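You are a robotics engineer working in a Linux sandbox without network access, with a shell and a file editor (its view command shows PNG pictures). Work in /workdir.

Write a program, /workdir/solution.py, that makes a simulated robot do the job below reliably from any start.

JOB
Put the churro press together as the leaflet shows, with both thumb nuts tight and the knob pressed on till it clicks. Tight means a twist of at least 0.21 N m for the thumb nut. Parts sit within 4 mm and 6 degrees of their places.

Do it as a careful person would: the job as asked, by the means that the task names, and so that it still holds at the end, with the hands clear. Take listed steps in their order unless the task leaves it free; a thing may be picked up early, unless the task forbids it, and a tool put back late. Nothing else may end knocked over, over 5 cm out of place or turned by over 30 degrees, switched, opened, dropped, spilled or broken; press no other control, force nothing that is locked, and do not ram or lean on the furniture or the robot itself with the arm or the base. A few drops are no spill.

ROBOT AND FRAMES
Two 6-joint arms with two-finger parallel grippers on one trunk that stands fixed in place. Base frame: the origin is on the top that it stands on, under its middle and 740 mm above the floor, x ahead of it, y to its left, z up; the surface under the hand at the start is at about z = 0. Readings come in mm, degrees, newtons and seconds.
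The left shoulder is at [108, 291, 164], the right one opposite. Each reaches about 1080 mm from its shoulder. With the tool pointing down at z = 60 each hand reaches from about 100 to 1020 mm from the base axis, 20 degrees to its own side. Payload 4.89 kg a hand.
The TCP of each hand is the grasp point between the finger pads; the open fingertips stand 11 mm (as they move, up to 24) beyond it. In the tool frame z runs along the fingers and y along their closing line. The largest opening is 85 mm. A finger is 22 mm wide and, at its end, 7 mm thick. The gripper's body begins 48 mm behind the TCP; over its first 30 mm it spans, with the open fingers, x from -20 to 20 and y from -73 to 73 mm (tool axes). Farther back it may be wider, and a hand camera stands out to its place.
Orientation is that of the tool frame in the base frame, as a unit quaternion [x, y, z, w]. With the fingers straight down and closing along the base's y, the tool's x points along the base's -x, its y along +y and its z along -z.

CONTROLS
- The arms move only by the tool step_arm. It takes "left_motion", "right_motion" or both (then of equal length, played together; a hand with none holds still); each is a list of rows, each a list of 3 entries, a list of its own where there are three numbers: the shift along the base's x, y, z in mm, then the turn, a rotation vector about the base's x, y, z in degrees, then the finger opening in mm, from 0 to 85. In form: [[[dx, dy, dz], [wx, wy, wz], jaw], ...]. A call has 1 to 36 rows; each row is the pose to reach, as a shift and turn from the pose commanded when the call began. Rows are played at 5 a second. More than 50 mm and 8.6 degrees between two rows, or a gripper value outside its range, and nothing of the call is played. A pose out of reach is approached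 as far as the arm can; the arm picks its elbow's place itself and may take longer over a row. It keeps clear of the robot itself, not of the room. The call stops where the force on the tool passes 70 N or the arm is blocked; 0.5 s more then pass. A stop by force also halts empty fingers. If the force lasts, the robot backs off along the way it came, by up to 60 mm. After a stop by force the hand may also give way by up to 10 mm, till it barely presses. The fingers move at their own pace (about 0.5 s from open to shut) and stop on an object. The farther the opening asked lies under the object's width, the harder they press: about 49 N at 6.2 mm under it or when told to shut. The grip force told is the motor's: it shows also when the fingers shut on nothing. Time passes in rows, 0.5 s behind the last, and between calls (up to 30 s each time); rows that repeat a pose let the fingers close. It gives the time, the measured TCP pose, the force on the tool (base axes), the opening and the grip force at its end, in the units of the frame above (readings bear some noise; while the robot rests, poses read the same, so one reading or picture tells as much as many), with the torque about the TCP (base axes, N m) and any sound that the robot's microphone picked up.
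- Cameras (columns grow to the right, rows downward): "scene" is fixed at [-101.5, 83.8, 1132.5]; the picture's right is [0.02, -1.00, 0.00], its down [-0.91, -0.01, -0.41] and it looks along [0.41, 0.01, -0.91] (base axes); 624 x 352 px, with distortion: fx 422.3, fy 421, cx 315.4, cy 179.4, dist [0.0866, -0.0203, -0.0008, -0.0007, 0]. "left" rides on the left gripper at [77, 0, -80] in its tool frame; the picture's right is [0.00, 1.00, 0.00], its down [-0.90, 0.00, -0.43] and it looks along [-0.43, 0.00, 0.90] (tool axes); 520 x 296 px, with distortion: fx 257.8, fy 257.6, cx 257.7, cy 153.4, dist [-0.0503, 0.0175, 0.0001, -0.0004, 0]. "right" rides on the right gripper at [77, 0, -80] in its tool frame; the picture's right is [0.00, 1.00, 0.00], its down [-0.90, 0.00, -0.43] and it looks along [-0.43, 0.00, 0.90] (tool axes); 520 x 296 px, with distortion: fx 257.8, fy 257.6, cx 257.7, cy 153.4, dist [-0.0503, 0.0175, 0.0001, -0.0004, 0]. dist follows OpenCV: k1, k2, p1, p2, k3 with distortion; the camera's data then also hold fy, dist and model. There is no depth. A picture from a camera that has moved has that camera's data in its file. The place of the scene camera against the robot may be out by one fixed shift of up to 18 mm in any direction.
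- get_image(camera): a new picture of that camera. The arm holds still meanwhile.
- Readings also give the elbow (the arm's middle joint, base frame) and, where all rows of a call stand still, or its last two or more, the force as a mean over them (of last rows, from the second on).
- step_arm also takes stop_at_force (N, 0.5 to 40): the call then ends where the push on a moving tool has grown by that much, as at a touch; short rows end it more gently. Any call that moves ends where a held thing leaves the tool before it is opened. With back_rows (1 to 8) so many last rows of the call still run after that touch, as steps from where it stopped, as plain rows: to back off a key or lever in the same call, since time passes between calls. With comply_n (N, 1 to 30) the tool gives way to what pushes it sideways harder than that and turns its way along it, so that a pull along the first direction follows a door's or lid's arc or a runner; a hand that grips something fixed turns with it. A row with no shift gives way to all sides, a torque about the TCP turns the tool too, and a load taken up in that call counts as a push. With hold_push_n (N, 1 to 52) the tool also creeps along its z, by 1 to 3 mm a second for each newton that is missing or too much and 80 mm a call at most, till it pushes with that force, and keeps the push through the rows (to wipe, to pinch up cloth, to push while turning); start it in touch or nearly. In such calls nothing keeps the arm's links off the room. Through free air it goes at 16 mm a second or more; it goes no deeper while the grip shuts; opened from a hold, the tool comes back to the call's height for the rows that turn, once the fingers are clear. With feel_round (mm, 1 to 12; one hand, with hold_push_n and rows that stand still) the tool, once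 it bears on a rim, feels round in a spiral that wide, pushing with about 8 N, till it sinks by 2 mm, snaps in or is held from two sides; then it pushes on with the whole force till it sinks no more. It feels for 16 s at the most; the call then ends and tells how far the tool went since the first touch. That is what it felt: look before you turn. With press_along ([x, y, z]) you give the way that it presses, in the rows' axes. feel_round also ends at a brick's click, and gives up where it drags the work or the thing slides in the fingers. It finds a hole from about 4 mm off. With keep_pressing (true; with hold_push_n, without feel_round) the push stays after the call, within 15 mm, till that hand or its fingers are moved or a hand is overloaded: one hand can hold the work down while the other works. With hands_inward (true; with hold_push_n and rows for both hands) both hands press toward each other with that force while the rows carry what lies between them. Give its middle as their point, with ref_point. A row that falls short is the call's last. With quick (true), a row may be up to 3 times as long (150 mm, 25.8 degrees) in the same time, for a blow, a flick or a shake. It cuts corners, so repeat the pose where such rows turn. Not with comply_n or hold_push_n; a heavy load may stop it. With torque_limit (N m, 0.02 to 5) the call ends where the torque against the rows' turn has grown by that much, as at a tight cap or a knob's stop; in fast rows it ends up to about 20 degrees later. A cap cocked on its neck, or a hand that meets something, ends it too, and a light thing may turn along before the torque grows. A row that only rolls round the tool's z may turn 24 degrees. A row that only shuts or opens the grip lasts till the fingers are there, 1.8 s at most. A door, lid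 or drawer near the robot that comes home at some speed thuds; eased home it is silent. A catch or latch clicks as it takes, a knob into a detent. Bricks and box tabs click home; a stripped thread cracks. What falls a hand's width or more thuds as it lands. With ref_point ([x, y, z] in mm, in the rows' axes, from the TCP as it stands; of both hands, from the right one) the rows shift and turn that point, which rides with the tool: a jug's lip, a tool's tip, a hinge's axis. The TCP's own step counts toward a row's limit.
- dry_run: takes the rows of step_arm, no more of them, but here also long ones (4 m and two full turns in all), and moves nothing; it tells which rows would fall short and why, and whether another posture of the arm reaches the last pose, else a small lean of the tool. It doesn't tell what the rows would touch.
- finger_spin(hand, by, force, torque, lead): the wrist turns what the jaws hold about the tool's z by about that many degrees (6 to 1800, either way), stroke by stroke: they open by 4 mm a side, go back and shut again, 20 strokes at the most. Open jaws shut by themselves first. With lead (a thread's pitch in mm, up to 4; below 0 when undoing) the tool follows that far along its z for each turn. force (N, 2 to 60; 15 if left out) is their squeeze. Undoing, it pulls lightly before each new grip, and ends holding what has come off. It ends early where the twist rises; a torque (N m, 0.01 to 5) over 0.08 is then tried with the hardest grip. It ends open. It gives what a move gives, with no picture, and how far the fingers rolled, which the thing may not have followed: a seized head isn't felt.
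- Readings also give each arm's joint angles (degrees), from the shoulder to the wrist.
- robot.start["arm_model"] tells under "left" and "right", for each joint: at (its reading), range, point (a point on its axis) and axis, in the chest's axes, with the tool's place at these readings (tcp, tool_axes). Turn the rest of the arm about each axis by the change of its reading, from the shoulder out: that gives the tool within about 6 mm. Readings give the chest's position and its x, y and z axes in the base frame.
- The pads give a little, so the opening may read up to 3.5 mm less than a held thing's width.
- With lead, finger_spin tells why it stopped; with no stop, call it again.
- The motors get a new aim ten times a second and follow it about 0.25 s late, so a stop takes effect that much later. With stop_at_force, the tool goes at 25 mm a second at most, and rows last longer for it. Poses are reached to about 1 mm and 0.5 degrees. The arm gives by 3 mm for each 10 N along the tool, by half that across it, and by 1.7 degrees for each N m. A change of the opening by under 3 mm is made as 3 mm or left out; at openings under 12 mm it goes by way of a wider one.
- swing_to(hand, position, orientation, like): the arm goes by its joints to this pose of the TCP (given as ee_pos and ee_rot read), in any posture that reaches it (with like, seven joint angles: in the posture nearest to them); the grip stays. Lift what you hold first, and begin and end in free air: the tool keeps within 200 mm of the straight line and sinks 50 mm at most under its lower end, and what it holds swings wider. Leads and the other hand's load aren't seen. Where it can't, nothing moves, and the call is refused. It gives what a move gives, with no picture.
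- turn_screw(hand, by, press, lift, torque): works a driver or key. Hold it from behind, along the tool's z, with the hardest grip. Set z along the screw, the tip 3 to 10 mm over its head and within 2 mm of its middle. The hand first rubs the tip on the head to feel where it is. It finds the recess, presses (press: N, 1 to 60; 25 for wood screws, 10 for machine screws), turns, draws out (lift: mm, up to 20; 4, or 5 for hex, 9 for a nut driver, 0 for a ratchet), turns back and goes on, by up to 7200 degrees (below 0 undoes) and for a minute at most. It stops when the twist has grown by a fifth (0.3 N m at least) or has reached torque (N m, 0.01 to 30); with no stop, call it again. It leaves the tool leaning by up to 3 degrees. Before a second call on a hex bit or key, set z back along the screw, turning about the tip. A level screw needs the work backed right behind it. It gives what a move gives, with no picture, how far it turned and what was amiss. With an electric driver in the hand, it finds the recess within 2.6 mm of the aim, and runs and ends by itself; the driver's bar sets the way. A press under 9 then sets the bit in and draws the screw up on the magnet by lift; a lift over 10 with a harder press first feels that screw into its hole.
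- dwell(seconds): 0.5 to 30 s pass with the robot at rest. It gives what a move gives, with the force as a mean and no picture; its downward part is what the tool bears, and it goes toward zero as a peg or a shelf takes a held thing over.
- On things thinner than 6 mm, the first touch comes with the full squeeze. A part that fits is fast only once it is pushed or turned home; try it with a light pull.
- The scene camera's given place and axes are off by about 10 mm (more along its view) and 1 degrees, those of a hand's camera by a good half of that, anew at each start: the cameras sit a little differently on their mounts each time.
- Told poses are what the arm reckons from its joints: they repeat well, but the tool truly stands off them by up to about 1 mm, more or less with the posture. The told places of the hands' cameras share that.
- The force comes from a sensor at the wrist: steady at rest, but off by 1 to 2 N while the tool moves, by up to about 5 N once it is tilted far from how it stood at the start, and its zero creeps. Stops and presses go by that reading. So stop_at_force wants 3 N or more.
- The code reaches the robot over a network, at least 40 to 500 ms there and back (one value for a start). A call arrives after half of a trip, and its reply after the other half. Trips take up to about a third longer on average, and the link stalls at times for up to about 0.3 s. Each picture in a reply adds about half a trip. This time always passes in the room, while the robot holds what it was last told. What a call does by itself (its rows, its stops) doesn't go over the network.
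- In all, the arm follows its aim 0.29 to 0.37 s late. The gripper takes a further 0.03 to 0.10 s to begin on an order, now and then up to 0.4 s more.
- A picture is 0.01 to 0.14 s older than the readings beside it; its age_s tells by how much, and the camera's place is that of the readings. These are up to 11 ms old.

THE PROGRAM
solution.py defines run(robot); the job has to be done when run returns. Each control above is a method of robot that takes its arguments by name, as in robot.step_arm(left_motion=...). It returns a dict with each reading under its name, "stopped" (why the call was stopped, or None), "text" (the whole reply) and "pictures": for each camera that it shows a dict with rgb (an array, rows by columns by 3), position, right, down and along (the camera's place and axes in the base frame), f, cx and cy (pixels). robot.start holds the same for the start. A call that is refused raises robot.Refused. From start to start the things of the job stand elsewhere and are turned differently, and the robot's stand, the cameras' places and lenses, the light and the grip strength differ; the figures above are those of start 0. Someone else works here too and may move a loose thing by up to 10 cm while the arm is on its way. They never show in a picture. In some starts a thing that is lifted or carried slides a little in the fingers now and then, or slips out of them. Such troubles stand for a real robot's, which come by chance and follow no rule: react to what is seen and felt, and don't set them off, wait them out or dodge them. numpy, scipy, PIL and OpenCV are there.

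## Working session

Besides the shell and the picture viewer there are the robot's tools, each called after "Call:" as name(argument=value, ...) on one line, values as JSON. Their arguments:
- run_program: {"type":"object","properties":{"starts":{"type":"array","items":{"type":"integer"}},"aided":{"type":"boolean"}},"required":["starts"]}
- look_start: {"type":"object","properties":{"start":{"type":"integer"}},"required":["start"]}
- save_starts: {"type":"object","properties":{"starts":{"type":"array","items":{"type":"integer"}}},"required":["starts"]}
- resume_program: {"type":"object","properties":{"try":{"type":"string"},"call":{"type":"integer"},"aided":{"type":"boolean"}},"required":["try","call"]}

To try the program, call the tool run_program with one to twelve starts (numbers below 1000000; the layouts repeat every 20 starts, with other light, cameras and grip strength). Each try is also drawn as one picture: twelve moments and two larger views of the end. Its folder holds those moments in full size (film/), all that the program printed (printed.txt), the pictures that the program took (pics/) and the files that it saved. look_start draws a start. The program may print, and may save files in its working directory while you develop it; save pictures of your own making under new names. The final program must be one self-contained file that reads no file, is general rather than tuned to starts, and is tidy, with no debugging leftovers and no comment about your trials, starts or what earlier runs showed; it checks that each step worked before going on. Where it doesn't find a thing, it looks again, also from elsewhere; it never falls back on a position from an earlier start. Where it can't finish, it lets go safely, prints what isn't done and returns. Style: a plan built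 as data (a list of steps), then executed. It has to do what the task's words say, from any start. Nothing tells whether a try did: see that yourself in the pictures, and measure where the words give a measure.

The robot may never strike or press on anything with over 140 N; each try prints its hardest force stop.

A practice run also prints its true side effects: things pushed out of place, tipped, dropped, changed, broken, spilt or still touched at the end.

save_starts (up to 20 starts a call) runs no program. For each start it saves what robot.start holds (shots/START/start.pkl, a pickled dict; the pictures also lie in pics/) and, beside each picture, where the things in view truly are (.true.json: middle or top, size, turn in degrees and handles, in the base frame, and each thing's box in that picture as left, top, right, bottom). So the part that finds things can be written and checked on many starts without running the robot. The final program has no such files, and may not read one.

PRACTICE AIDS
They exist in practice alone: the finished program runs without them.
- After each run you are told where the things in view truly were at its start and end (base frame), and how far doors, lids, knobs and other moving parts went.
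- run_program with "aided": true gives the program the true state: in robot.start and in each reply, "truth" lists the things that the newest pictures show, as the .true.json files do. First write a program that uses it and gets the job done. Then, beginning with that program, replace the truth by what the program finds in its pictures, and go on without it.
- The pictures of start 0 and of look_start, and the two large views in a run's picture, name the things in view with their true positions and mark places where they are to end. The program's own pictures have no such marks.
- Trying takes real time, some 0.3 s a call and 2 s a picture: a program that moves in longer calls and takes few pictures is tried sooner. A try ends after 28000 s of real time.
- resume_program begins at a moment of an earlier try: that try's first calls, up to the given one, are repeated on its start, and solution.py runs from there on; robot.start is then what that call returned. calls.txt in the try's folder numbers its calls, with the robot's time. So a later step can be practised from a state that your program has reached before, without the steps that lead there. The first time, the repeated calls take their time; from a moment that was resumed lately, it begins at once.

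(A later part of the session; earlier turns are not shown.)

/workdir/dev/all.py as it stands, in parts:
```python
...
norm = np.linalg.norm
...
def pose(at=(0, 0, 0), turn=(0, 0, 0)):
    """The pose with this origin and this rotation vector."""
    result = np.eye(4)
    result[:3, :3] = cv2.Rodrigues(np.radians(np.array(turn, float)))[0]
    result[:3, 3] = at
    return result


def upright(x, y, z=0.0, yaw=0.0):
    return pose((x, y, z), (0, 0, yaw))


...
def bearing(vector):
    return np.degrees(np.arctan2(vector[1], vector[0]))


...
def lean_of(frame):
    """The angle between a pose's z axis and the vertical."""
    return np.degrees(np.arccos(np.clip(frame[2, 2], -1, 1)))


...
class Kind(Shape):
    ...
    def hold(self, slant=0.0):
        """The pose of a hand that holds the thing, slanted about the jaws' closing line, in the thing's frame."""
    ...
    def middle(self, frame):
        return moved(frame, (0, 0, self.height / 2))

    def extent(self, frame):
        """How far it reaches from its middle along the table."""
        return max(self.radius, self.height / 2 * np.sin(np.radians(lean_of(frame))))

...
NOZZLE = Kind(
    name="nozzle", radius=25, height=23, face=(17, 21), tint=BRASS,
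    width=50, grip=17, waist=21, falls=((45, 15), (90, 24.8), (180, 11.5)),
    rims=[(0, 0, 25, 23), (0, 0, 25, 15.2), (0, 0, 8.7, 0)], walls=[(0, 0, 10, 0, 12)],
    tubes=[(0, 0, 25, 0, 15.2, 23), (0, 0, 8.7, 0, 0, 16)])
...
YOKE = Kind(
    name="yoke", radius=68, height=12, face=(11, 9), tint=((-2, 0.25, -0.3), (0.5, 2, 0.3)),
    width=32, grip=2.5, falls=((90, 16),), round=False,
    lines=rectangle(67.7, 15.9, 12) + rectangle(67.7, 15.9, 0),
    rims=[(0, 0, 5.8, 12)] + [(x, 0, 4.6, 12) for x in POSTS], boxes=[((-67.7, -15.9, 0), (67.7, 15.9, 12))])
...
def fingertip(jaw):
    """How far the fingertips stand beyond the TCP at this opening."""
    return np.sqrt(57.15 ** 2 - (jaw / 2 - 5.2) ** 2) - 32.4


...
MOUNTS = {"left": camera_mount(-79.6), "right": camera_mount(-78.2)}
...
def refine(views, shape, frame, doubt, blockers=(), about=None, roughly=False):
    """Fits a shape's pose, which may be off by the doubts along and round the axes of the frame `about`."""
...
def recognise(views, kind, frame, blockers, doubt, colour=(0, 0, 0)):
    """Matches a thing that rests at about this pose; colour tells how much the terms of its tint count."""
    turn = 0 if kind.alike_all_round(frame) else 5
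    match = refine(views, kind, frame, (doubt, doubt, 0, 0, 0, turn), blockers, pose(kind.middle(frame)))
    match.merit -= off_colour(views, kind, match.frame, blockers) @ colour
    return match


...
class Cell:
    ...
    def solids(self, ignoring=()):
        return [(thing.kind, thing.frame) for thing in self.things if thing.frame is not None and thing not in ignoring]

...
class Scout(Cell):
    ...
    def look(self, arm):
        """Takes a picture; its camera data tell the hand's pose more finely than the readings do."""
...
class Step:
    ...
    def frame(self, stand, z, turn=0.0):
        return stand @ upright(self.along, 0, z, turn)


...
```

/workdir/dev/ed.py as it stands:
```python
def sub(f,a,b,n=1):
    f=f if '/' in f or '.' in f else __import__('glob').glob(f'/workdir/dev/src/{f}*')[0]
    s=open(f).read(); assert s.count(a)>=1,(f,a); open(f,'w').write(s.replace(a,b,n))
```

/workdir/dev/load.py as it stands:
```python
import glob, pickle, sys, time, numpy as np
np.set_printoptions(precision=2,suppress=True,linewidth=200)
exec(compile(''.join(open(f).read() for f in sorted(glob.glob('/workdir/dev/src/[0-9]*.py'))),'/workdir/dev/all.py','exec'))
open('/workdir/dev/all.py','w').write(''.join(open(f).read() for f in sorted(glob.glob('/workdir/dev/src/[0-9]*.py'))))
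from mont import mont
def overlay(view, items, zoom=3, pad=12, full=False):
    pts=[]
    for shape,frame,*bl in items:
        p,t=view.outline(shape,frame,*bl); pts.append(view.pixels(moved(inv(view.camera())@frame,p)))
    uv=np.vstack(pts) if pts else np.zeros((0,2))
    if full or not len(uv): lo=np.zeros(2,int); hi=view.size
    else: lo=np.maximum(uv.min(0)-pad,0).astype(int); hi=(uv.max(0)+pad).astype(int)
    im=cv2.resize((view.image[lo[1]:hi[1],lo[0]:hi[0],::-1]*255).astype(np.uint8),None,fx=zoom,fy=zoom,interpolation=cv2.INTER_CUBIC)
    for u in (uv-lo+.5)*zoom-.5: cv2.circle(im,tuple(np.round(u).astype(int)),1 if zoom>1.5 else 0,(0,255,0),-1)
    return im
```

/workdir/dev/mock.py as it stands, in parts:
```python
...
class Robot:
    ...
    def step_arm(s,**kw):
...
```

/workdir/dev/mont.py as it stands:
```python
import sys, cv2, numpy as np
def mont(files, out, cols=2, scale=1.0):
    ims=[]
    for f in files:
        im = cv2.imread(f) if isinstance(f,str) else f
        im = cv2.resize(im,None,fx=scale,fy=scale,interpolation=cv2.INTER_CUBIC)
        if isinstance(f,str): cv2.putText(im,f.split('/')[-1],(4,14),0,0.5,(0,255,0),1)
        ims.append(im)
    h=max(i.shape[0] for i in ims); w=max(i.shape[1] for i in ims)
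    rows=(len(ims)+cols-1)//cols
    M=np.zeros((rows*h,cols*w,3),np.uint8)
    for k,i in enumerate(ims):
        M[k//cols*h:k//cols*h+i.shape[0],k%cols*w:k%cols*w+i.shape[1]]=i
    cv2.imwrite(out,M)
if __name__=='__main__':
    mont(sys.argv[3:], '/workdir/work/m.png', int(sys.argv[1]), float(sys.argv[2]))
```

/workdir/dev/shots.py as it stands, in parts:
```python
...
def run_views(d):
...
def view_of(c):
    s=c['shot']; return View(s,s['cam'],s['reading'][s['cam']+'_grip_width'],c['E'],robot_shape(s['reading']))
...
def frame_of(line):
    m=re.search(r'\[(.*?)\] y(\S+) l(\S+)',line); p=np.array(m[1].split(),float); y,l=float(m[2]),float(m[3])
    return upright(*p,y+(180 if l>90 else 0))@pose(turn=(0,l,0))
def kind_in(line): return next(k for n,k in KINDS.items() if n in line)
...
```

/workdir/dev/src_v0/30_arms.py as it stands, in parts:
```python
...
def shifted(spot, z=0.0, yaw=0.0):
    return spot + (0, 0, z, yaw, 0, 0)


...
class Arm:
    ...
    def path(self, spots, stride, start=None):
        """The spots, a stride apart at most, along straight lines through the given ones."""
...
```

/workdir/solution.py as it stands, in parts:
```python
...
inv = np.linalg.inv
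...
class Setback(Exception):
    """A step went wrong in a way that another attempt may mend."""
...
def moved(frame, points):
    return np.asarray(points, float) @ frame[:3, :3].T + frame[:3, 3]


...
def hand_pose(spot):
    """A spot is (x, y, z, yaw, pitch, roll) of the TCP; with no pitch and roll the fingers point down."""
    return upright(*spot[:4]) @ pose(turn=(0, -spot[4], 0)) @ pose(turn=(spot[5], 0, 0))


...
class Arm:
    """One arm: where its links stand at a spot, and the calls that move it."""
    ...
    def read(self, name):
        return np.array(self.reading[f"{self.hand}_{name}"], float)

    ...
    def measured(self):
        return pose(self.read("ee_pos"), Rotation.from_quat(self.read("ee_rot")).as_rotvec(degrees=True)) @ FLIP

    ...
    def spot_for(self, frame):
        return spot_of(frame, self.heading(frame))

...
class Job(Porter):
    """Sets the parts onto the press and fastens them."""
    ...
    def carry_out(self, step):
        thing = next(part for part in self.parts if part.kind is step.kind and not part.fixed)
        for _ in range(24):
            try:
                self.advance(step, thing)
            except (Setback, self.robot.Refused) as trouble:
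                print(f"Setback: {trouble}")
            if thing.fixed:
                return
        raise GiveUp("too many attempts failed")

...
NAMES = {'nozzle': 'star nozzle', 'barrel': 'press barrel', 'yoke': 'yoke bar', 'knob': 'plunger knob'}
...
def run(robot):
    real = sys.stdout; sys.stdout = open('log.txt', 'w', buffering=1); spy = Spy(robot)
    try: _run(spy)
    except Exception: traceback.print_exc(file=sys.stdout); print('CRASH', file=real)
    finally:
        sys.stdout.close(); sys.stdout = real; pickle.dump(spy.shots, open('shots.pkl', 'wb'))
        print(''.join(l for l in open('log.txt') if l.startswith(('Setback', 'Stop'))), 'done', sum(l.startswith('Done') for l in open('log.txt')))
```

```bash
cd /workdir/dev; export OMP_NUM_THREADS=1; python - <<'EOF'
from ed import sub
sub('25','''def standing(views''','''def shifted(views, kind, match, blockers):
    """Whether a long thing fits clearly better farther along its own length, where its sides look the same."""
    along = upright(*kind.middle(match.frame), bearing(match.frame[:, 2 if kind.round else 0]))
    return kind.extent(match.frame) > 40 and refine(
        views, kind, match.frame, (100, 0, 0, 0, 0, 0), blockers, along, roughly=True).merit > match.merit + 0.1


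def standing(views''')
sub('50','''        match = recognise([self.look(arm)], thing.kind, thing.frame, self.solids([thing]), doubt)
        if match.count > 20 and match.merit < 0.35:
''','''        views, blockers = [self.look(arm)], self.solids([thing])
        match = recognise(views, thing.kind, thing.frame, blockers, doubt)
        if match.count > 20 and (match.merit < 0.35 or shifted(views, thing.kind, match, blockers)):
''')
EOF
cat > e3.py <<'EOF'
from shots import *
import os
for d in sorted(glob.glob('/workdir/runs/'+sys.argv[1])):
    out=[]
    for c in run_views(os.path.basename(d)):
        ls=[l for l in c['lines'] if l.strip().startswith('rec')]
        if not ls or not any(l.startswith('SIGHT') for l in c['lines']): continue
        k=kind_in(ls[0]); f=frame_of(ls[0])
        if k.extent(f)<40 or (k is YOKE and lean_of(f)>5): continue
        v=[view_of(c)]; m=recognise(v,k,f,[],3); along=upright(*k.middle(m.frame), bearing(m.frame[:, 2 if k.round else 0]))
        o=refine(v,k,m.frame,(100,0,0,0,0,0),[],along,roughly=True); out.append(f'{k.name[0]}{m.merit:.2f}/{o.merit:.2f}@{norm(o.frame[:3,3]-m.frame[:3,3]):.0f}')
    print(d[-8:],*out[:24])
EOF
python e3.py '02[78]*'; cat build.py
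```

```text
7_start0 y0.89/0.89@0 y0.93/0.93@0 y0.93/0.93@0 y0.90/0.90@0 y0.91/0.91@0 y0.92/0.92@0
7_start1 b0.54/0.54@0 b0.63/0.63@0 b0.76/0.76@0 b0.51/0.51@0 b0.64/0.64@0 b0.66/0.66@0 b0.83/0.83@0 b0.75/0.75@0 b0.76/0.70@2 y0.87/0.87@0 y0.90/0.90@0 y0.89/0.89@0 y0.86/0.86@0 y0.90/0.90@0 y0.91/0.91@0
7_start4 p0.54/0.54@0 p0.60/0.60@3 p0.59/0.59@0 p0.70/0.70@0 p0.75/0.75@0 p0.65/0.65@0 p0.69/0.69@0 p0.63/0.51@10
7_start5 y0.89/0.89@0 y0.83/0.83@0 y0.79/0.79@0
7_start6 y0.90/0.90@0 y0.86/0.86@0 y0.81/0.81@0
7_start7 y0.92/0.92@0 y0.91/0.91@0 y0.88/0.88@0
_start10 y0.91/0.91@0 y0.89/0.89@0 y0.89/0.89@0
_start11 y0.83/0.83@0 y0.37/0.70@50 y0.47/0.47@0 y0.45/0.88@52 y0.41/0.80@50 y0.51/0.51@0 y0.42/0.88@53 y0.41/0.79@50 y0.50/0.50@0 y0.46/0.85@50 y0.41/0.79@50 y0.49/0.49@0 y0.44/0.88@52 y0.42/0.81@50 y0.51/0.51@0 y0.46/0.90@52 y0.42/0.81@52 y0.43/0.66@50 y0.85/0.85@0 y0.77/0.77@0 y0.68/0.68@0
8_start2 y0.91/0.91@0 y0.88/0.88@0 y0.87/0.87@0
8_start3 y0.87/0.87@0 y0.84/0.84@0 y0.80/0.80@0 y0.86/0.86@0 y0.86/0.86@0 y0.83/0.83@0
8_start4 y0.92/0.92@0 y0.92/0.92@0 y0.91/0.91@0 y0.88/0.88@0
8_start5
8_start8 y0.88/0.88@0 y0.78/0.78@0 y0.70/0.70@0
8_start9 y0.90/0.90@0 y0.87/0.87@0 y0.87/0.87@0
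import sys,glob
s=''.join(open(f).read() for f in sorted(glob.glob('/workdir/dev/src/[0-9]*.py')))
if sys.argv[1]=='dev': s+=open('/workdir/dev/spy.txt').read()
compile(s,'solution.py','exec'); open('/workdir/solution.py','w').write(s); print(s.count('\n'),'lines')
```

```bash
cd /workdir/dev; cat > torture.txt <<'EOF'


# ================================================================ practice harness: lets parts go over the press
ONLY = __ONLY__
_rng = np.random.default_rng()
_armed = {}
_done = Counter()
_insert, _play, _carry_out = Job.insert, Arm.play, Job.carry_out


def _t_insert(job, arm, step, turn):
    if _done[step.words] < __TIMES__ and step.kind.name.split()[-1] in ONLY:
        _done[step.words] += 1
        seat = step.frame(job.stand.frame, 0)[:2, 3]
        _armed.update(job=job, arm=arm, seat=seat, r=max(1.5, _rng.uniform(-25, __R__)), down=_rng.uniform(-150, 140))
    try: return _insert(job, arm, step, turn)
    finally: _armed.clear()


def _t_play(arm, path, jaw=None, retreating=False, **stop_at):
    if _armed.get('arm') is arm and arm.load:
        for k, spot in enumerate(path):
            off = norm((hand_pose(spot) @ arm.grip)[:2, 3] - _armed['seat'])
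            if off < _armed['r'] + 12 * (_armed['r'] > 2):
                _armed.setdefault('z', spot[2])
                if _armed['r'] < 2 and spot[2] > _armed['z'] - _armed['down'] and not (k == len(path) - 1 and stop_at): continue
                job, seat, kind, keep = _armed['job'], _armed['seat'], arm.load.kind, arm.jaw
                _armed.clear()
                spots = [*path[:k + 2], path[min(k + 1, len(path) - 1)]][-36:] if k < 33 else None
                if spots is None: _play(arm, path[:k - 5], jaw, retreating); path = path[k - 5:]; k = 5; spots = [*path[:k + 2], path[min(k + 1, len(path) - 1)]]
                start = arm.spot
                turns = Rotation.from_matrix([(hand_pose(s) @ inv(hand_pose(start)))[:3, :3] for s in spots])
                rows = [[(s - start)[:3].tolist(), t.tolist(), keep if i < k else kind.width + 6] for i, (s, t) in enumerate(zip(spots, turns.as_rotvec(degrees=True)))]
                arm.reading = arm.robot.step_arm(**{f"{arm.hand}_motion": rows})
                arm.spot, arm.settled = arm.spot_for(arm.measured()), False
                load, arm.load = arm.load, None
                arm.robot.dwell(seconds=1.5) if False else None
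                _play(arm, [arm.spot] * 8, max(0, kind.width - 9)); arm.load = load
                out = arm.robot.r.get_image(camera='scene'); out2 = arm.robot.r.get_image(camera=arm.hand); arm.robot.n += 2
                T = [t for o in (out2, out) for t in o['truth'] if t['name'] == NAMES.get(kind.name, kind.name)]
                T.sort(key=lambda t: norm(np.subtract(t['centre'][:2], seat)))
                print(f"Setback: DROP {kind.name} off {off:.0f} z {spot[2]:.0f} ->", [(moved(inv(job.stand.frame), t['centre']).round().tolist(), t['tilt']) for t in T[:1]])
                raise Setback("dropped")
    return _play(arm, path, jaw, retreating, **stop_at)


Job.insert, Arm.play = _t_insert, _t_play
EOF
cat > build.py <<'EOF'
import sys,glob
s=''.join(open(f).read() for f in sorted(glob.glob('/workdir/dev/src/[0-9]*.py')))
if sys.argv[1] in('dev','torture'): s+=open('/workdir/dev/spy.txt').read()
if sys.argv[1]=='torture':
    a=sys.argv[2:]+['nozzle barrel plunger yoke nut knob','1','60','8'][len(sys.argv)-2:]
    s+=open('/workdir/dev/torture.txt').read().replace('__ONLY__',repr(a[0].split())).replace('__TIMES__',a[1]).replace('__R__',a[2])
    assert 'range(24)' in s; s=s.replace('range(24)',f'range({a[3]})')
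compile(s,'solution.py','exec'); open('/workdir/solution.py','w').write(s); print(s.count('\n'),'lines')
EOF
sed -i "s/if l.startswith(('Setback', 'Stop')))/if l.startswith(('Setback', 'Stop')) and 'k: dropped' not in l)/" spy.txt; python build.py torture
```

```text
1898 lines
```

Call:
run_program(starts=[12,13,14,15,16,17,18,19], aided=true)

```text
start 12: the program ran to its end; ended at 1286 s after 419 calls; force stops 0; side effects: churro barrel was dropped, not set down; churro plunger was dropped, not set down; churro yoke was dropped, not set down; picture: runs/029_start12/film.png
truly, at the start (base frame, mm): star nozzle middle [391.0, 417.0, 12.0], turned 95.0 degrees; press barrel middle [484.0, 107.0, 50.0], turned -154.0 degrees; plunger middle [423.0, 310.0, 83.0], turned 29.0 degrees; yoke bar middle [219.0, 26.0, 6.0], turned -82.0 degrees; thumb nut middle [449.0, -135.0, 8.0], turned 21.0 degrees; thumb nut middle [263.0, -155.0, 8.0], turned 59.0 degrees; plunger knob middle [387.0, -102.0, 17.0], turned -104.0 degrees; leaflet middle [670.0, 17.0, 133.0], turned -92.0 degrees; wooden ring middle [280.0, 220.0, 10.0], turned -90.0 degrees
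truly, at the end (base frame, mm): press barrel middle [361.0, 50.0, 129.0], turned -111.0 degrees; plunger middle [361.0, 50.0, 162.0], turned -58.0 degrees; yoke bar middle [267.0, 47.0, 6.0], turned -76.0 degrees; thumb nut middle [449.0, -135.0, 8.0], turned 21.0 degrees; thumb nut middle [263.0, -155.0, 8.0], turned 59.0 degrees; plunger knob middle [387.0, -102.0, 17.0], turned -104.0 degrees
Setback: DROP barrel off 48 z 282 -> [([18.0, -157.0, 26.0], 90)]
Setback: the barrel is not where it was
Setback: DROP plunger off 58 z 360 -> [([227.0, -152.0, 14.0], 96)]
Setback: DROP yoke off 20 z 291 -> [([-4.0, 95.0, 6.0], 0)]
Setback: the hand touched something on its way down to the yoke
Setback: the left hand caught on something as it rose
Setback: the hand touched something on its way down to the yoke
Setback: the hand touched something on its way down to the yoke
Setback: the right hand caught on something as it rose
Setback: the right hand caught on something as it rose
Stopping: too many attempts failed. Not done: yoke over the rod and the studs; first thumb nut tight; second thumb nut tight; knob pressed onto the rod
 done 3

start 13: the program ran to its end; ended at 1099 s after 347 calls; force stops 0; side effects: churro die was dropped, not set down; churro barrel was dropped, not set down; picture: runs/029_start13/film.png
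truly, at the start (base frame, mm): star nozzle middle [312.0, 233.0, 12.0], turned -72.0 degrees; press barrel middle [329.0, -7.0, 50.0], turned -62.0 degrees; yoke bar middle [124.0, 56.0, 6.0], turned -130.0 degrees; thumb nut middle [183.0, -182.0, 8.0], turned 162.0 degrees; thumb nut middle [411.0, 152.0, 8.0], turned -179.0 degrees; plunger knob middle [245.0, -113.0, 17.0], turned 42.0 degrees; leaflet middle [555.0, 178.0, 133.0], turned -90.0 degrees
truly, at the end (base frame, mm): star nozzle middle [260.0, 99.0, 68.0], turned 41.0 degrees; press barrel middle [435.0, 154.0, 25.0], turned 165.0 degrees; plunger middle [192.0, 417.0, 83.0], turned 126.0 degrees; yoke bar middle [124.0, 56.0, 6.0], turned -130.0 degrees; thumb nut middle [183.0, -182.0, 8.0], turned 162.0 degrees; thumb nut middle [383.0, 168.0, 8.0], turned 171.0 degrees; plunger knob middle [245.0, -113.0, 17.0], turned 42.0 degrees
Setback: DROP nozzle off 35 z 233 -> [([-14.0, -79.0, 15.0], 170)]
Setback: DROP barrel off 47 z 307 -> [([-13.0, -167.0, 25.0], 90)]
Setback: neither hand can get at the barrel
Setback: neither hand can get at the barrel
Setback: neither hand can get at the barrel
Setback: neither hand can get at the barrel
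Setback: neither hand can get at the barrel
Setback: neither hand can get at the barrel
Stopping: too many attempts failed. Not done: barrel onto the nozzle; plunger into the barrel; yoke over the rod and the studs; first thumb nut tight; second thumb nut tight; knob pressed onto the rod
 done 1

start 14: the program ran to its end; ended at 1297 s after 464 calls; force stops 0; side effects: churro die was dropped, not set down; churro plunger was dropped, not set down; churro barrel was dropped, not set down; picture: runs/029_start14/film.png
truly, at the start (base frame, mm): star nozzle middle [479.0, 180.0, 12.0], turned 93.0 degrees; press barrel middle [392.0, 230.0, 50.0], turned -15.0 degrees; plunger middle [362.0, 318.0, 83.0], turned 89.0 degrees; yoke bar middle [453.0, -88.0, 6.0], turned 120.0 degrees; thumb nut middle [308.0, -169.0, 8.0], turned -178.0 degrees; thumb nut middle [243.0, 70.0, 8.0], turned -139.0 degrees; plunger knob middle [273.0, -322.0, 17.0], turned 87.0 degrees; leaflet middle [663.0, 170.0, 133.0], turned -86.0 degrees; wooden ring middle [280.0, 270.0, 10.0], turned -90.0 degrees
truly, at the end (base frame, mm): 
Setback: DROP nozzle off 38 z 233 -> []
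Setback: DROP barrel off 52 z 282 -> [([-83.0, -92.0, 26.0], 90)]
Setback: DROP plunger off 33 z 360 -> []
Setback: the left arm fell short
Setback: the left arm fell short
Setback: the left arm fell short
Setback: the left arm fell short
Stopping: too many attempts failed. Not done: plunger into the barrel; yoke over the rod and the studs; first thumb nut tight; second thumb nut tight; knob pressed onto the rod
 done 2

start 15: the program ran to its end; ended at 692 s after 183 calls; force stops 0; side effects: churro die was dropped, not set down; churro barrel was dropped, not set down; picture: runs/029_start15/film.png
truly, at the start (base frame, mm): star nozzle middle [374.0, -159.0, 12.0], turned -22.0 degrees; press barrel middle [334.0, 351.0, 50.0], turned -87.0 degrees; plunger middle [396.0, 128.0, 83.0], turned 45.0 degrees; yoke bar middle [121.0, 2.0, 6.0], turned -83.0 degrees; thumb nut middle [365.0, -295.0, 8.0], turned -3.0 degrees; thumb nut middle [156.0, -142.0, 8.0], turned 100.0 degrees; plunger knob middle [287.0, -422.0, 17.0], turned -109.0 degrees; leaflet middle [628.0, -47.0, 133.0], turned -88.0 degrees
truly, at the end (base frame, mm): star nozzle middle [359.0, 1.0, 68.0], turned 141.0 degrees; press barrel middle [67.0, -303.0, 25.0], turned -98.0 degrees; plunger middle [396.0, 128.0, 83.0], turned 45.0 degrees; yoke bar middle [121.0, 2.0, 6.0], turned -83.0 degrees; thumb nut middle [365.0, -295.0, 8.0], turned -3.0 degrees; thumb nut middle [156.0, -142.0, 8.0], turned 100.0 degrees; plunger knob middle [287.0, -422.0, 17.0], turned -109.0 degrees
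Setback: DROP nozzle off 32 z 258 -> [([53.0, 322.0, 14.0], 46)]
Setback: DROP barrel off 40 z 282 -> [([-302.0, 294.0, 25.0], 90)]
Setback: neither hand can get at the barrel
Setback: the left arm has no clear way
Setback: the left arm has no clear way
Setback: the left arm has no clear way
Setback: the left arm has no clear way
Setback: the left arm has no clear way
Setback: the left arm has no clear way
Stopping: too many attempts failed. Not done: barrel onto the nozzle; plunger into the barrel; yoke over the rod and the studs; first thumb nut tight; second thumb nut tight; knob pressed onto the rod
 done 1

start 16: the program ran to its end; ended at 2227 s after 738 calls; force stops 0; side effects: churro nut on the floor; churro plunger was dropped, not set down; churro nut was dropped, not set down; churro die was dropped, not set down; picture: runs/029_start16/film.png
truly, at the start (base frame, mm): star nozzle middle [207.0, 237.0, 12.0], turned -65.0 degrees; press barrel middle [137.0, -116.0, 50.0], turned -91.0 degrees; plunger middle [317.0, -275.0, 83.0], turned -31.0 degrees; yoke bar middle [47.0, 166.0, 6.0], turned 31.0 degrees; thumb nut middle [272.0, -16.0, 8.0], turned -105.0 degrees; thumb nut middle [293.0, 122.0, 8.0], turned -65.0 degrees; plunger knob middle [325.0, 306.0, 17.0], turned -147.0 degrees
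truly, at the end (base frame, mm): press barrel middle [140.0, 50.0, 129.0], turned -22.0 degrees; plunger middle [140.0, 51.0, 162.0], turned -110.0 degrees; yoke bar middle [140.0, 50.0, 185.0], turned 90.0 degrees; thumb nut middle [293.0, 122.0, 8.0], turned -65.0 degrees; plunger knob middle [326.0, 307.0, 17.0], turned -147.0 degrees
Setback: DROP nozzle off 1 z 224 -> [([0.0, -1.0, 68.0], 0)]
Setback: DROP barrel off 1 z 307 -> [([-166.0, 2.0, 50.0], 0)]
Setback: DROP plunger off 31 z 360 -> [([-141.0, -167.0, 14.0], 96)]
Setback: the yoke slipped out of the fingers
Setback: DROP yoke off 19 z 296 -> [([132.0, 98.0, 16.0], 90)]
Setback: DROP thumb nut off 23 z 273 -> [([72.0, -154.0, 8.0], 0)]
Setback: neither hand can get at the thumb nut
Setback: neither hand can get at the thumb nut
Setback: neither hand can get at the thumb nut
Setback: neither hand can get at the thumb nut
Setback: neither hand can get at the thumb nut
Setback: the fingers missed the thumb nut
Setback: the fingers missed the thumb nut
Stopping: too many attempts failed. Not done: first thumb nut tight; second thumb nut tight; knob pressed onto the rod
 done 4

start 17: the program ran to its end; ended at 1747 s after 612 calls; force stops 0; side effects: churro plunger was dropped, not set down; churro nut was dropped, not set down; churro yoke was dropped, not set down; churro barrel was dropped, not set down; picture: runs/029_start17/film.png
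truly, at the start (base frame, mm): star nozzle middle [239.0, 149.0, 14.0], turned -7.0 degrees; press barrel middle [230.0, -111.0, 50.0], turned 33.0 degrees; plunger middle [429.0, 63.0, 83.0], turned 96.0 degrees; yoke bar middle [227.0, -237.0, 6.0], turned 27.0 degrees; thumb nut middle [389.0, -218.0, 8.0], turned 35.0 degrees; thumb nut middle [418.0, -58.0, 8.0], turned -170.0 degrees; plunger knob middle [458.0, -351.0, 17.0], turned -29.0 degrees; leaflet middle [584.0, -54.0, 133.0], turned -91.0 degrees
truly, at the end (base frame, mm): press barrel middle [311.0, 0.0, 129.0], turned 110.0 degrees; plunger middle [310.0, 0.0, 162.0], turned 148.0 degrees; yoke bar middle [310.0, 1.0, 185.0], turned 90.0 degrees; thumb nut middle [389.0, -218.0, 8.0], turned 35.0 degrees; thumb nut middle [349.0, 201.0, 8.0], turned 1.0 degrees
Setback: the nozzle has tipped in the fingers
Setback: DROP barrel off 59 z 282 -> [([375.0, -59.0, 26.0], 90)]
Setback: the left arm fell short
Setback: DROP plunger off 33 z 360 -> []
Setback: DROP yoke off 25 z 291 -> [([-200.0, -15.0, 6.0], 180)]
Setback: DROP thumb nut off 1 z 273 -> [([8.0, -143.0, 8.0], 180)]
Setback: the fingers missed the thumb nut
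Setback: the thumb nut is not where it was
Setback: the thumb nut is not where it was
Stopping: too many attempts failed. Not done: first thumb nut tight; second thumb nut tight; knob pressed onto the rod
 done 4

start 18: the program ran to its end; ended at 728 s after 234 calls; force stops 0; side effects: none; picture: runs/029_start18/film.png
truly, at the start (base frame, mm): star nozzle middle [399.0, 154.0, 12.0], turned -117.0 degrees; press barrel middle [196.0, 106.0, 50.0], turned -24.0 degrees; plunger middle [329.0, 281.0, 83.0], turned -66.0 degrees; yoke bar middle [193.0, -308.0, 6.0], turned 6.0 degrees; plunger knob middle [229.0, -189.0, 17.0], turned 35.0 degrees; leaflet middle [580.0, -60.0, 133.0], turned -98.0 degrees
truly, at the end (base frame, mm): star nozzle middle [432.0, 212.0, 12.0], turned -2.0 degrees; press barrel middle [196.0, 106.0, 50.0], turned -24.0 degrees; plunger middle [329.0, 281.0, 83.0], turned -66.0 degrees; yoke bar middle [193.0, -308.0, 6.0], turned 6.0 degrees; thumb nut middle [363.0, -70.0, 8.0], turned 34.0 degrees; thumb nut middle [102.0, -130.0, 8.0], turned -121.0 degrees; plunger knob middle [229.0, -189.0, 17.0], turned 35.0 degrees
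Setback: the fingers missed the nozzle
Setback: the fingers missed the nozzle
Setback: the nozzle slipped out of the fingers
Setback: the nozzle slipped out of the fingers
Setback: the nozzle slipped out of the fingers
Stopping: too many attempts failed. Not done: nozzle into the cup, cone down; barrel onto the nozzle; plunger into the barrel; yoke over the rod and the studs; first thumb nut tight; second thumb nut tight; knob pressed onto the rod
 done 0

start 19: the program ran to its end; ended at 1588 s after 548 calls; force stops 0; side effects: churro plunger was dropped, not set down; picture: runs/029_start19/film.png
truly, at the start (base frame, mm): star nozzle middle [374.0, 115.0, 12.0], turned 51.0 degrees; press barrel middle [87.0, 115.0, 50.0], turned 2.0 degrees; plunger middle [303.0, 339.0, 83.0], turned -150.0 degrees; yoke bar middle [388.0, -35.0, 6.0], turned 75.0 degrees; thumb nut middle [320.0, -214.0, 8.0], turned -111.0 degrees; thumb nut middle [173.0, -167.0, 8.0], turned 88.0 degrees; plunger knob middle [163.0, -242.0, 17.0], turned -55.0 degrees; leaflet middle [549.0, -40.0, 133.0], turned -90.0 degrees
truly, at the end (base frame, mm): star nozzle middle [261.0, 0.0, 68.0], turned -136.0 degrees; press barrel middle [260.0, 1.0, 129.0], turned 135.0 degrees; plunger middle [417.0, 59.0, 50.0], turned 119.0 degrees; yoke bar middle [388.0, -35.0, 6.0], turned 75.0 degrees; thumb nut middle [320.0, -214.0, 8.0], turned -111.0 degrees; thumb nut middle [232.0, -216.0, 8.0], turned 126.0 degrees; plunger knob middle [162.0, -303.0, 17.0], turned -98.0 degrees; wooden ring middle [180.0, 170.0, 10.0], turned -90.0 degrees
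Setback: DROP nozzle off 34 z 208 -> [([95.0, -111.0, 11.0], 0)]
Setback: the nozzle slipped out of the fingers
Setback: DROP barrel off 1 z 282 -> [([-205.0, 118.0, 25.0], 90)]
Setback: the barrel slipped out of the fingers
Setback: DROP plunger off 29 z 360 -> [([62.0, -157.0, 49.0], 68)]
Setback: the fingers missed the plunger
Stopping: the plunger is nowhere to be seen. Not done: plunger into the barrel; yoke over the rod and the studs; first thumb nut tight; second thumb nut tight; knob pressed onto the rod
 done 2
```

```bash
cd /workdir/runs; grep -v "^    " 029_start18/log.txt | awk '/^PLAN/{f=1} f' | grep -v "pic \|   rec\|^  #.* n[0-9]* *{'stop_at_force': 6\|^  #.* n[1-9][0-9] *\[\|^  #.* n[13-9]  \[" | sed 's/ T \[.*\] w/ w/' | cut -c1-150 | head -90
```

```text
PLAN nozzle left turn 0 slant 0 goal [309.9  50.6  69.6] y-55.1 l0.0 park 0 
CALIBRATE left 5 [ -0.2   7.5 -14.7  -0.3   0.8  -0.4] [309.5  49.3  -0.8] y90.7 l0.0 merit 0.67 n1940 
PLAN nozzle left turn 0 slant 0 goal [309.9  50.6  69.6] y-55.1 l0.0 park 0 
  #34 97.4 l n2  [279.8, 73.4, 253.2] F [0.3, 0.1, 0.3] w 74.2 0.1  
SIGHT nozzle err [-0.8 -1.3 -0.5] tilt 0 yaw -117.0 
SIGHT nozzle err [-0.5 -1.1 -0.5] tilt 0 yaw -117.0 
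SIGHT nozzle err [-0.3 -0.9 -0.5] tilt 0 yaw -117.0 
LOSE nozzle [398.7 153.1  11.5]
  #45 114.1 l n2  [396.8, 153.2, 42.2] F [0.2, 0.9, 2.5] w 41.6 0.8  
Setback: the fingers missed the nozzle
  #46 115.4 l n2  [397.0, 153.1, 41.2] F [0.4, -0.6, 0.9] w 53.8 0.0  
  #47 123.3 l n36 {'stop_at_force': 12} [396.7, 153.7, 221.1] F [0.5, 0.1, -0.2] w 53.8 0.0  
  #48 125.0 l n5 {'stop_at_force': 12} [396.7, 153.7, 246.8] F [0.4, -0.5, 0.2] w 53.8 0.1  
   idn nozzle 3 views [399.2 152.3   0. ] y0.0 l0.0 merit 0.78 n278
FIND_LYING nozzle 3 views [399.2 152.3   0. ] y0.0 l0.0 err [-0.8 -0.7 -0.5] tilt 0 yaw -115.0 [41s]
PLAN nozzle left turn 255 slant 0 goal [309.9  50.6  69.6] y-55.1 l0.0 park 0 
  #63 192.0 l n2  [397.4, 118.2, 125.9] F [0.2, -0.1, 0.8] w 74.2 0.0  
SIGHT nozzle err [-1.1 -0.3 -0.5] tilt 0 yaw -115.0 
SIGHT nozzle err [-0.8 -0.3 -0.5] tilt 0 yaw -115.0 
SIGHT nozzle err [-1.  -0.1 -0.5] tilt 0 yaw -115.0 
LOSE nozzle [399.  152.9  11.5]
  #74 213.3 l n2  [399.6, 154.9, 41.3] F [0.3, 0.2, 1.3] w 41.6 0.2  
Setback: the fingers missed the nozzle
  #75 214.6 l n2  [399.6, 154.9, 41.2] F [-0.2, 0.0, 0.6] w 53.8 0.0  
  #76 222.6 l n36 {'stop_at_force': 12} [399.3, 154.4, 221.2] F [0.9, 0.0, 0.5] w 53.8 0.1  
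  #77 224.3 l n5 {'stop_at_force': 12} [399.5, 154.4, 246.5] F [0.2, 0.0, 0.0] w 53.8 0.1  
   idn nozzle 3 views [400.7 154.    6.9] y-7.8 l45.0 merit 0.62 n293
FIND_LYING nozzle 3 views [400.7 154.    6.9] y-7.8 l45.0 err [-0.3 -1.1  0.1] tilt 45 yaw -116.0 [36s]
PLAN nozzle left turn 0 slant 25 goal [430.1 210.5   0. ] y-71.2 l0.0 park 0 
  #92 285.6 l n2  [407.0, 118.6, 129.2] F [-0.1, 0.2, 1.2] w 74.2 0.0  
SIGHT nozzle err [-1.1 -1.4  0.1] tilt 45 yaw -116.0 
SIGHT nozzle err [-0.2 -1.6  0.1] tilt 45 yaw -116.0 
SIGHT nozzle err [ 0.1 -1.8  0.1] tilt 45 yaw -116.0 
LOSE nozzle [409.1 152.2  15.1]
  #102 305.1 l n2  [424.3, 150.4, 41.1] F [-1.1, 0.0, 4.0] w 48.6 27.0  
  #103 306.1 l n9 {'stop_at_force': 15} [423.1, 150.1, 50.9] F [-0.4, -0.3, 1.0] w 40.3 0.1 stopped in row 3 (left hand): the held thing left the tool
Setback: the nozzle slipped out of the fingers
LOSE nozzle [408.  152.   29.7]
  #104 307.4 l n2  [423.2, 150.0, 50.9] F [-0.6, 0.0, 1.0] w 52.5 0.0  
  #105 315.3 l n36 {'stop_at_force': 12} [422.9, 150.4, 231.4] F [-0.7, 0.0, 0.4] w 52.5 0.0  
  #106 316.2 l n1 {'stop_at_force': 12} [422.7, 150.6, 236.0] F [-0.8, 0.6, 0.5] w 52.5 0.0  
   idn nozzle 3 views [392.8 147.3   6.9] y-81.4 l45.0 merit 0.63 n288
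FIND_LYING nozzle 3 views [392.8 147.3   6.9] y-81.4 l45.0 err [-0.  -0.7  0.1] tilt 45 yaw -112.0 [38s]
PLAN nozzle left turn 0 slant 65 goal [422.1 212.1   6.9] y-11.2 l45.0 park 0 
  #121 383.9 l n2  [416.1, 113.5, 129.3] F [-0.2, -0.3, 1.8] w 74.2 0.0  
SIGHT nozzle err [-1.9 -1.6  0.1] tilt 45 yaw -112.0 
SIGHT nozzle err [-0.4 -0.3  0.1] tilt 45 yaw -112.0 
SIGHT nozzle err [-2.2  0.1  0.1] tilt 45 yaw -112.0 
LOSE nozzle [391.8 140.1  15.1]
  #131 405.0 l n2  [392.1, 139.1, 35.2] F [0.1, -1.0, 1.1] w 49.9 27.9  
  #132 406.6 l n9 {'stop_at_force': 15} [392.0, 139.3, 62.3] F [0.4, -0.6, -0.4] w 41.3 0.1 stopped in row 6 (left hand): the held thing left the tool
Setback: the nozzle slipped out of the fingers
LOSE nozzle [391.5 142.2  44.9]
  #133 407.9 l n2  [392.1, 139.3, 62.5] F [0.9, -0.3, 0.0] w 53.1 0.0  
  #134 415.7 l n35 {'stop_at_force': 12} [391.9, 139.0, 237.2] F [0.3, -0.8, 0.2] w 53.1 0.0  
   idn nozzle 3 views [390.8 144.1   6.9] y-78.6 l45.0 merit 0.64 n289
FIND_LYING nozzle 3 views [390.8 144.1   6.9] y-78.6 l45.0 err [ 0.4 -0.8  0.1] tilt 45 yaw -110.0 [43s]
PLAN nozzle left turn 0 slant 75 goal [427.5 218.2   6.9] y-71.2 l45.0 park 0 
  #149 480.9 l n2  [415.7, 110.6, 129.5] F [0.1, -0.5, 1.9] w 74.2 0.0  
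SIGHT nozzle err [ 0.4 -0.8  0.1] tilt 45 yaw -110.0 
SIGHT nozzle err [-1.2 -1.3  0.1] tilt 45 yaw -110.0 
SIGHT nozzle err [-1.3 -0.1  0.1] tilt 45 yaw -110.0 
LOSE nozzle [390.7 136.9  15.1]
  #159 502.4 l n2  [390.5, 137.3, 33.8] F [0.5, -1.6, 2.2] w 49.9 27.7  
  #160 504.9 l n9 {'stop_at_force': 15} [391.0, 137.8, 78.2] F [0.7, -1.3, -1.0] w 49.9 27.4  
CHECK_GRIP [-20.9  -0.3 -17.4] y-0.0 l75.0 nominal -38.2 lean 45 err [-1.6  2.   1.8] tilt 45 yaw -110.0 
PUT_DOWN [427.5 218.2   6.9] y-71.2 l45.0
CHECK_GRIP [-20.7  -0.3 -17.7] y-0.0 l75.0 nominal -38.2 lean 45 err [-1.4  1.9  1. ] tilt 45 yaw -102.0 
  #166 514.2 l n31 {'stop_at_force': 5} [430.0, 212.9, 33.5] F [1.0, -2.3, 1.2] w 49.9 28.1 stopped in row 14 (left hand): the force on the tool chang
  #167 515.5 l n2  [430.0, 213.0, 33.5] F [0.5, -2.1, 1.1] w 62.4 0.0  
  #168 517.6 l n7 {'stop_at_force': 12} [429.2, 212.7, 68.6] F [0.5, -1.1, 0.8] w 62.4 0.1  
LOSE nozzle [429.5 213.8  16. ]
  #169 518.9 l n2  [429.2, 212.7, 68.6] F [0.4, -1.1, 0.7] w 74.2 0.0  
  #170 526.6 l n35 {'stop_at_force': 12} [429.1, 212.5, 243.6] F [0.7, -1.1, 0.6] w 74.2 0.1  
   idn nozzle 3 views [428.1 219.7   6.9] y-70.6 l45.0 merit 0.67 n301
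FIND_LYING nozzle 3 views [428.1 219.7   6.9] y-70.6 l45.0 err [-0.2  0.   0.1] tilt 45 yaw -102.0 [37s]
PLAN nozzle left turn 0 slant 25 goal [430.1 210.5   0. ] y-71.2 l0.0 park 0 
  #183 584.7 l n2  [433.6, 178.2, 129.1] F [-0.4, 0.5, 0.7] w 74.2 0.0  
SIGHT nozzle err [-0.3  0.5  0.1] tilt 45 yaw -102.0 
SIGHT nozzle err [-0.8 -0.5  0.1] tilt 45 yaw -102.0 
SIGHT nozzle err [-1.1 -0.6  0.1] tilt 45 yaw -102.0 
LOSE nozzle [429.9 211.4  15.1]
  #193 604.9 l n2  [435.1, 197.6, 40.3] F [-0.2, -0.7, 3.4] w 49.3 25.0  
  #194 605.9 l n9 {'stop_at_force': 15} [435.1, 197.5, 52.0] F [-0.4, 0.2, 0.8] w 41.3 0.0 stopped in row 3 (left hand): the held thing left the tool;
Setback: the nozzle slipped out of the fingers
LOSE nozzle [429.7 211.7  30.9]
  #195 607.2 l n2  [435.1, 197.6, 52.0] F [-0.2, 0.0, 0.8] w 53.1 0.0  
  #196 615.2 l n36 {'stop_at_force': 12} [434.9, 197.6, 232.2] F [-0.7, 0.4, 1.3] w 53.1 0.0  
  #197 616.0 l n1 {'stop_at_force': 12} [435.3, 197.4, 237.5] F [-1.4, 0.6, 1.2] w 53.1 0.1  
   idn nozzle 3 views [420.2 222.3   6.9] y-143.1 l45.0 merit 0.70 n290
```

```bash
cd /workdir/runs; grep  "^  #\(3[5-9]\|4[0-5]\|6[4-9]\|7[0-4]\) " 029_start18/log.txt | grep -v pic | cut -c1-200; grep -h -B3 "^LOSE nozzle" 02[89]_start*/log.txt | grep "^  #.* n1 " | head -12 | cut -c1-100;  cd ../dev; python -c "
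from load import *
print(NOZZLE.hold()[:3,3], fingertip(50), fingertip(74), fingertip(41))
for s in (0,25,35,45,55,65,75): print(s,NOZZLE.hold(s)[:3,3])"
```

```text
  #35 99.3 l n6  [396.9, 154.6, 238.9] F [0.0, -0.8, 0.5] T [0.13, -0.05, 0.01] w 74.2 0.0  
  #37 100.4 l n1  [397.1, 153.7, 238.8] F [0.1, -0.4, 0.3] T [0.06, 0.01, 0.0] w 74.2 0.1  
  #38 108.3 l n36 {'stop_at_force': 6.0} [397.2, 153.3, 61.7] F [0.1, -0.4, 1.5] T [0.04, -0.01, 0.02] w 74.2 0.0  
  #39 109.4 l n2 {'stop_at_force': 6.0} [397.4, 153.2, 52.6] F [0.4, -0.1, 0.8] T [0.04, 0.04, 0.02] w 74.2 0.1  
  #41 110.4 l n1  [397.4, 153.2, 52.3] F [0.2, -0.6, 0.7] T [0.11, 0.01, 0.01] w 74.2 0.1  
  #42 111.7 l n3 {'stop_at_force': 6.0} [397.1, 153.0, 41.8] F [-0.2, -0.4, 0.8] T [0.06, -0.05, 0.01] w 74.2 0.0  
  #44 112.8 l n1  [396.7, 153.1, 41.6] F [0.0, -0.5, 0.9] T [0.07, -0.03, 0.01] w 74.2 0.0  
  #45 114.1 l n2  [396.8, 153.2, 42.2] F [0.2, 0.9, 2.5] T [0.07, -0.03, 0.01] w 41.6 0.8  
  #64 198.6 l n28  [398.4, 152.4, 237.9] F [0.2, -0.6, 0.5] T [0.08, 0.01, 0.01] w 74.2 0.1  
  #66 199.6 l n1  [399.2, 153.5, 238.5] F [-0.4, -0.4, 0.8] T [0.06, -0.07, 0.01] w 74.2 0.0  
  #67 207.5 l n36 {'stop_at_force': 6.0} [399.1, 153.4, 61.2] F [-0.1, 0.4, 1.0] T [-0.06, -0.02, 0.0] w 74.2 0.1  
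  #68 208.6 l n2 {'stop_at_force': 6.0} [399.2, 153.3, 52.4] F [0.4, -0.5, 1.3] T [0.1, 0.02, 0.01] w 74.2 0.0  
  #70 209.7 l n1  [398.6, 154.5, 51.4] F [0.0, 0.3, 0.9] T [-0.05, -0.01, 0.01] w 74.2 0.0  
  #71 211.0 l n3 {'stop_at_force': 6.0} [398.8, 154.5, 41.3] F [0.5, 0.0, 1.1] T [0.02, 0.04, 0.01] w 74.2 0.1  
  #73 212.0 l n1  [399.7, 155.0, 41.2] F [-0.1, -0.3, 0.9] T [0.05, -0.03, 0.01] w 74.2 0.1  
  #74 213.3 l n2  [399.6, 154.9, 41.3] F [0.3, 0.2, 1.3] T [-0.08, -0.02, 0.01] w 41.6 0.2  
  #44 117.7 l n1  [216.0, -234.1, 38.7] F [-0.2, -0.6, 0.4] T [0.1, 0.0, -0.01] w 74.4 0.0  
  #104 340.8 l n1  [202.9, -138.0, 38.4] F [-0.4, -0.8, 0.3] T [0.11, -0.04, -0.01] w 74.4 0.0  
  #65 150.3 l n1  [358.7, 417.7, 38.5] F [0.8, -0.4, -0.6] T [0.07, 0.12, 0.01] w 74.4 0.1  
  #43 109.3 l n1  [413.8, 188.1, 38.1] F [0.2, 0.2, -0.2] T [-0.01, 0.03, 0.02] w 74.5 0.2  
  #43 112.3 r n1  [251.3, -84.1, 38.2] F [-0.1, 0.0, 0.1] T [0.02, -0.01, 0.01] w 74.1 0.0  
  #43 106.0 l n1  [242.9, 123.9, 38.1] F [-0.2, 0.2, 0.2] T [-0.03, -0.02, 0.01] w 74.5 0.0  
  #67 171.6 l n1  [350.5, 527.2, 38.2] F [0.9, 0.5, -0.2] T [-0.06, 0.14, 0.01] w 74.5 0.0  
  #91 230.0 l n1  [356.2, 97.8, 108.2] F [1.0, 0.5, -0.3] T [-0.04, 0.17, 0.02] w 62.6 0.0  
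  #115 290.4 l n1  [356.0, 104.3, 106.1] F [2.4, -0.9, 2.8] T [-0.11, 0.05, 0.0] w 62.9 1.2  
  #139 353.1 l n1  [357.3, 97.4, 105.8] F [0.7, -0.7, 2.3] T [-0.07, 0.08, -0.02] w 62.6 0.1  
  #164 418.3 l n1  [357.4, 103.3, 104.8] F [0.4, 1.6, 0.5] T [-0.13, 0.17, 0.0] w 62.6 1.0  
  #188 479.8 l n1  [363.0, 100.7, 107.4] F [1.4, 1.1, -0.8] T [-0.14, 0.21, -0.01] w 61.9 0.1  
[ 0.    0.   38.21] 21.21047005949491 15.085603081355089 22.66389470424336
0 [ 0.    0.   38.21]
25 [-4.32  0.   37.25]
35 [-5.86  0.   36.36]
45 [-9.28  0.   30.28]
55 [-10.18   0.    28.13]
65 [-10.37   0.    25.84]
75 [-9.86  0.   23.64]
```

```bash
cd /workdir/dev; export OMP_NUM_THREADS=1; python - <<'EOF'
from load import *
def rel(pic,r,h):
    told=pose(pic['position']); told[:3,:3]=np.array([pic['right'],pic['down'],pic['along']]).T
    tool=pose(r[h+'_ee_pos'],Rotation.from_quat(r[h+'_ee_rot']).as_rotvec(degrees=True))
    d=inv(tool)@told@inv(MOUNTS[h]); return np.r_[d[:3,3],Rotation.from_matrix(d[:3,:3]).as_rotvec(degrees=True)]
np.set_printoptions(precision=1)
for d in sorted(glob.glob('/workdir/runs/02[789]_*')):
    S=pickle.load(open(d+'/shots.pkl','rb')); out=[]
    for h in MOUNTS:
        R=[rel(s,s['reading'],h) for s in S if s['cam']==h]
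        out.append(np.median(R,0))
    print(d[-11:],*out)
EOF
```

```text
/027_start0 [-0.   0.2  0.1  0.   0.   0. ] [-0.3 -0.1 -0.  -0.   0.   0. ]
/027_start1 [-0.1  0.   0.   0.   0.   0. ] [-0.2 -0.2 -0.   0.  -0.   0. ]
/027_start4 [-0. -0. -0.  0. -0.  0.] [-0.   0.1 -0.1  0.  -0.   0. ]
/027_start5 [-0.2 -0.1  0.  -0.   0.   0. ] [-0.   0.1 -0.1 -0.  -0.  -0. ]
/027_start6 [-0.2  0.1  0.   0.1 -0.1  0. ] [ 0.2 -0.1  0.1  0.   0.   0. ]
/027_start7 [-0.1 -0.1 -0.   0.  -0.   0.1] [-0.4 -0.2  0.2  0.  -0.   0. ]
028_start10 [ 0.   0.2 -0.1 -0.1 -0.  -0. ] [-0.3  0.2 -0.3 -0.  -0.1 -0. ]
028_start11 [-0.3  0.1 -0.   0.  -0.   0.1] [ 3.3 -0.2  1.6  0.   0.   0.1]
/028_start2 [-0.2 -0.3 -0.1 -0.  -0.1  0.1] [ 0.1 -0.2 -0.   0.  -0.1  0.1]
/028_start3 [-0.1  0.1 -0.   0.   0.   0. ] [ 0.  -0.2 -0.3 -0.1  0.   0.1]
/028_start4 [ 0.  -0.1 -0.   0.  -0.   0. ] [-0.2  0.1 -0.1 -0.   0.  -0. ]
/028_start5 [-0.1  0.  -0.1  0.  -0.   0. ] [ 0.4  0.  -0.3 -0.1 -0.   0. ]
/028_start8 [-0.1  0.1 -0.1  0.  -0.   0. ] [-0.2 -0.2 -0.4  0.  -0.  -0. ]
/028_start9 [-0.3  0.1  0.1  0.  -0.  -0.1] [ 0.1 -0.   0.1 -0.   0.  -0.1]
029_start12 [-0.2  0.  -0.1 -0.1 -0.1 -0.1] [-0.1  0.2 -0.4  0.  -0.1 -0.1]
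029_start13 [-0.   0.  -0.1 -0.  -0.   0. ] [-0.1 -0.2 -0.4  0.  -0.   0. ]
029_start14 [-0.1  0.  -0.1 -0.  -0.  -0. ] [ 0.   0.1 -0.4  0.  -0.  -0. ]
029_start15 [-0.2 -0.2 -0.2  0.   0.   0. ] [-0.1  0.   0.2  0.  -0.   0. ]
029_start16 [-0.1  0.1  0.1 -0.  -0.  -0.1] [-0.1  0.2  0.3 -0.  -0.  -0.1]
029_start17 [-0.2  0.   0.  -0.   0.  -0. ] [ 0.1 -0.  -0.1  0.  -0.   0. ]
029_start18 [-1.9  0.   3.4  0.  -0.  -0. ] [-1.8  0.   4.   0.1 -0.   0. ]
029_start19 [-0.1 -0.1 -0.1  0.   0.   0. ] [ 0.   0.  -0.5 -0.  -0.   0. ]
```

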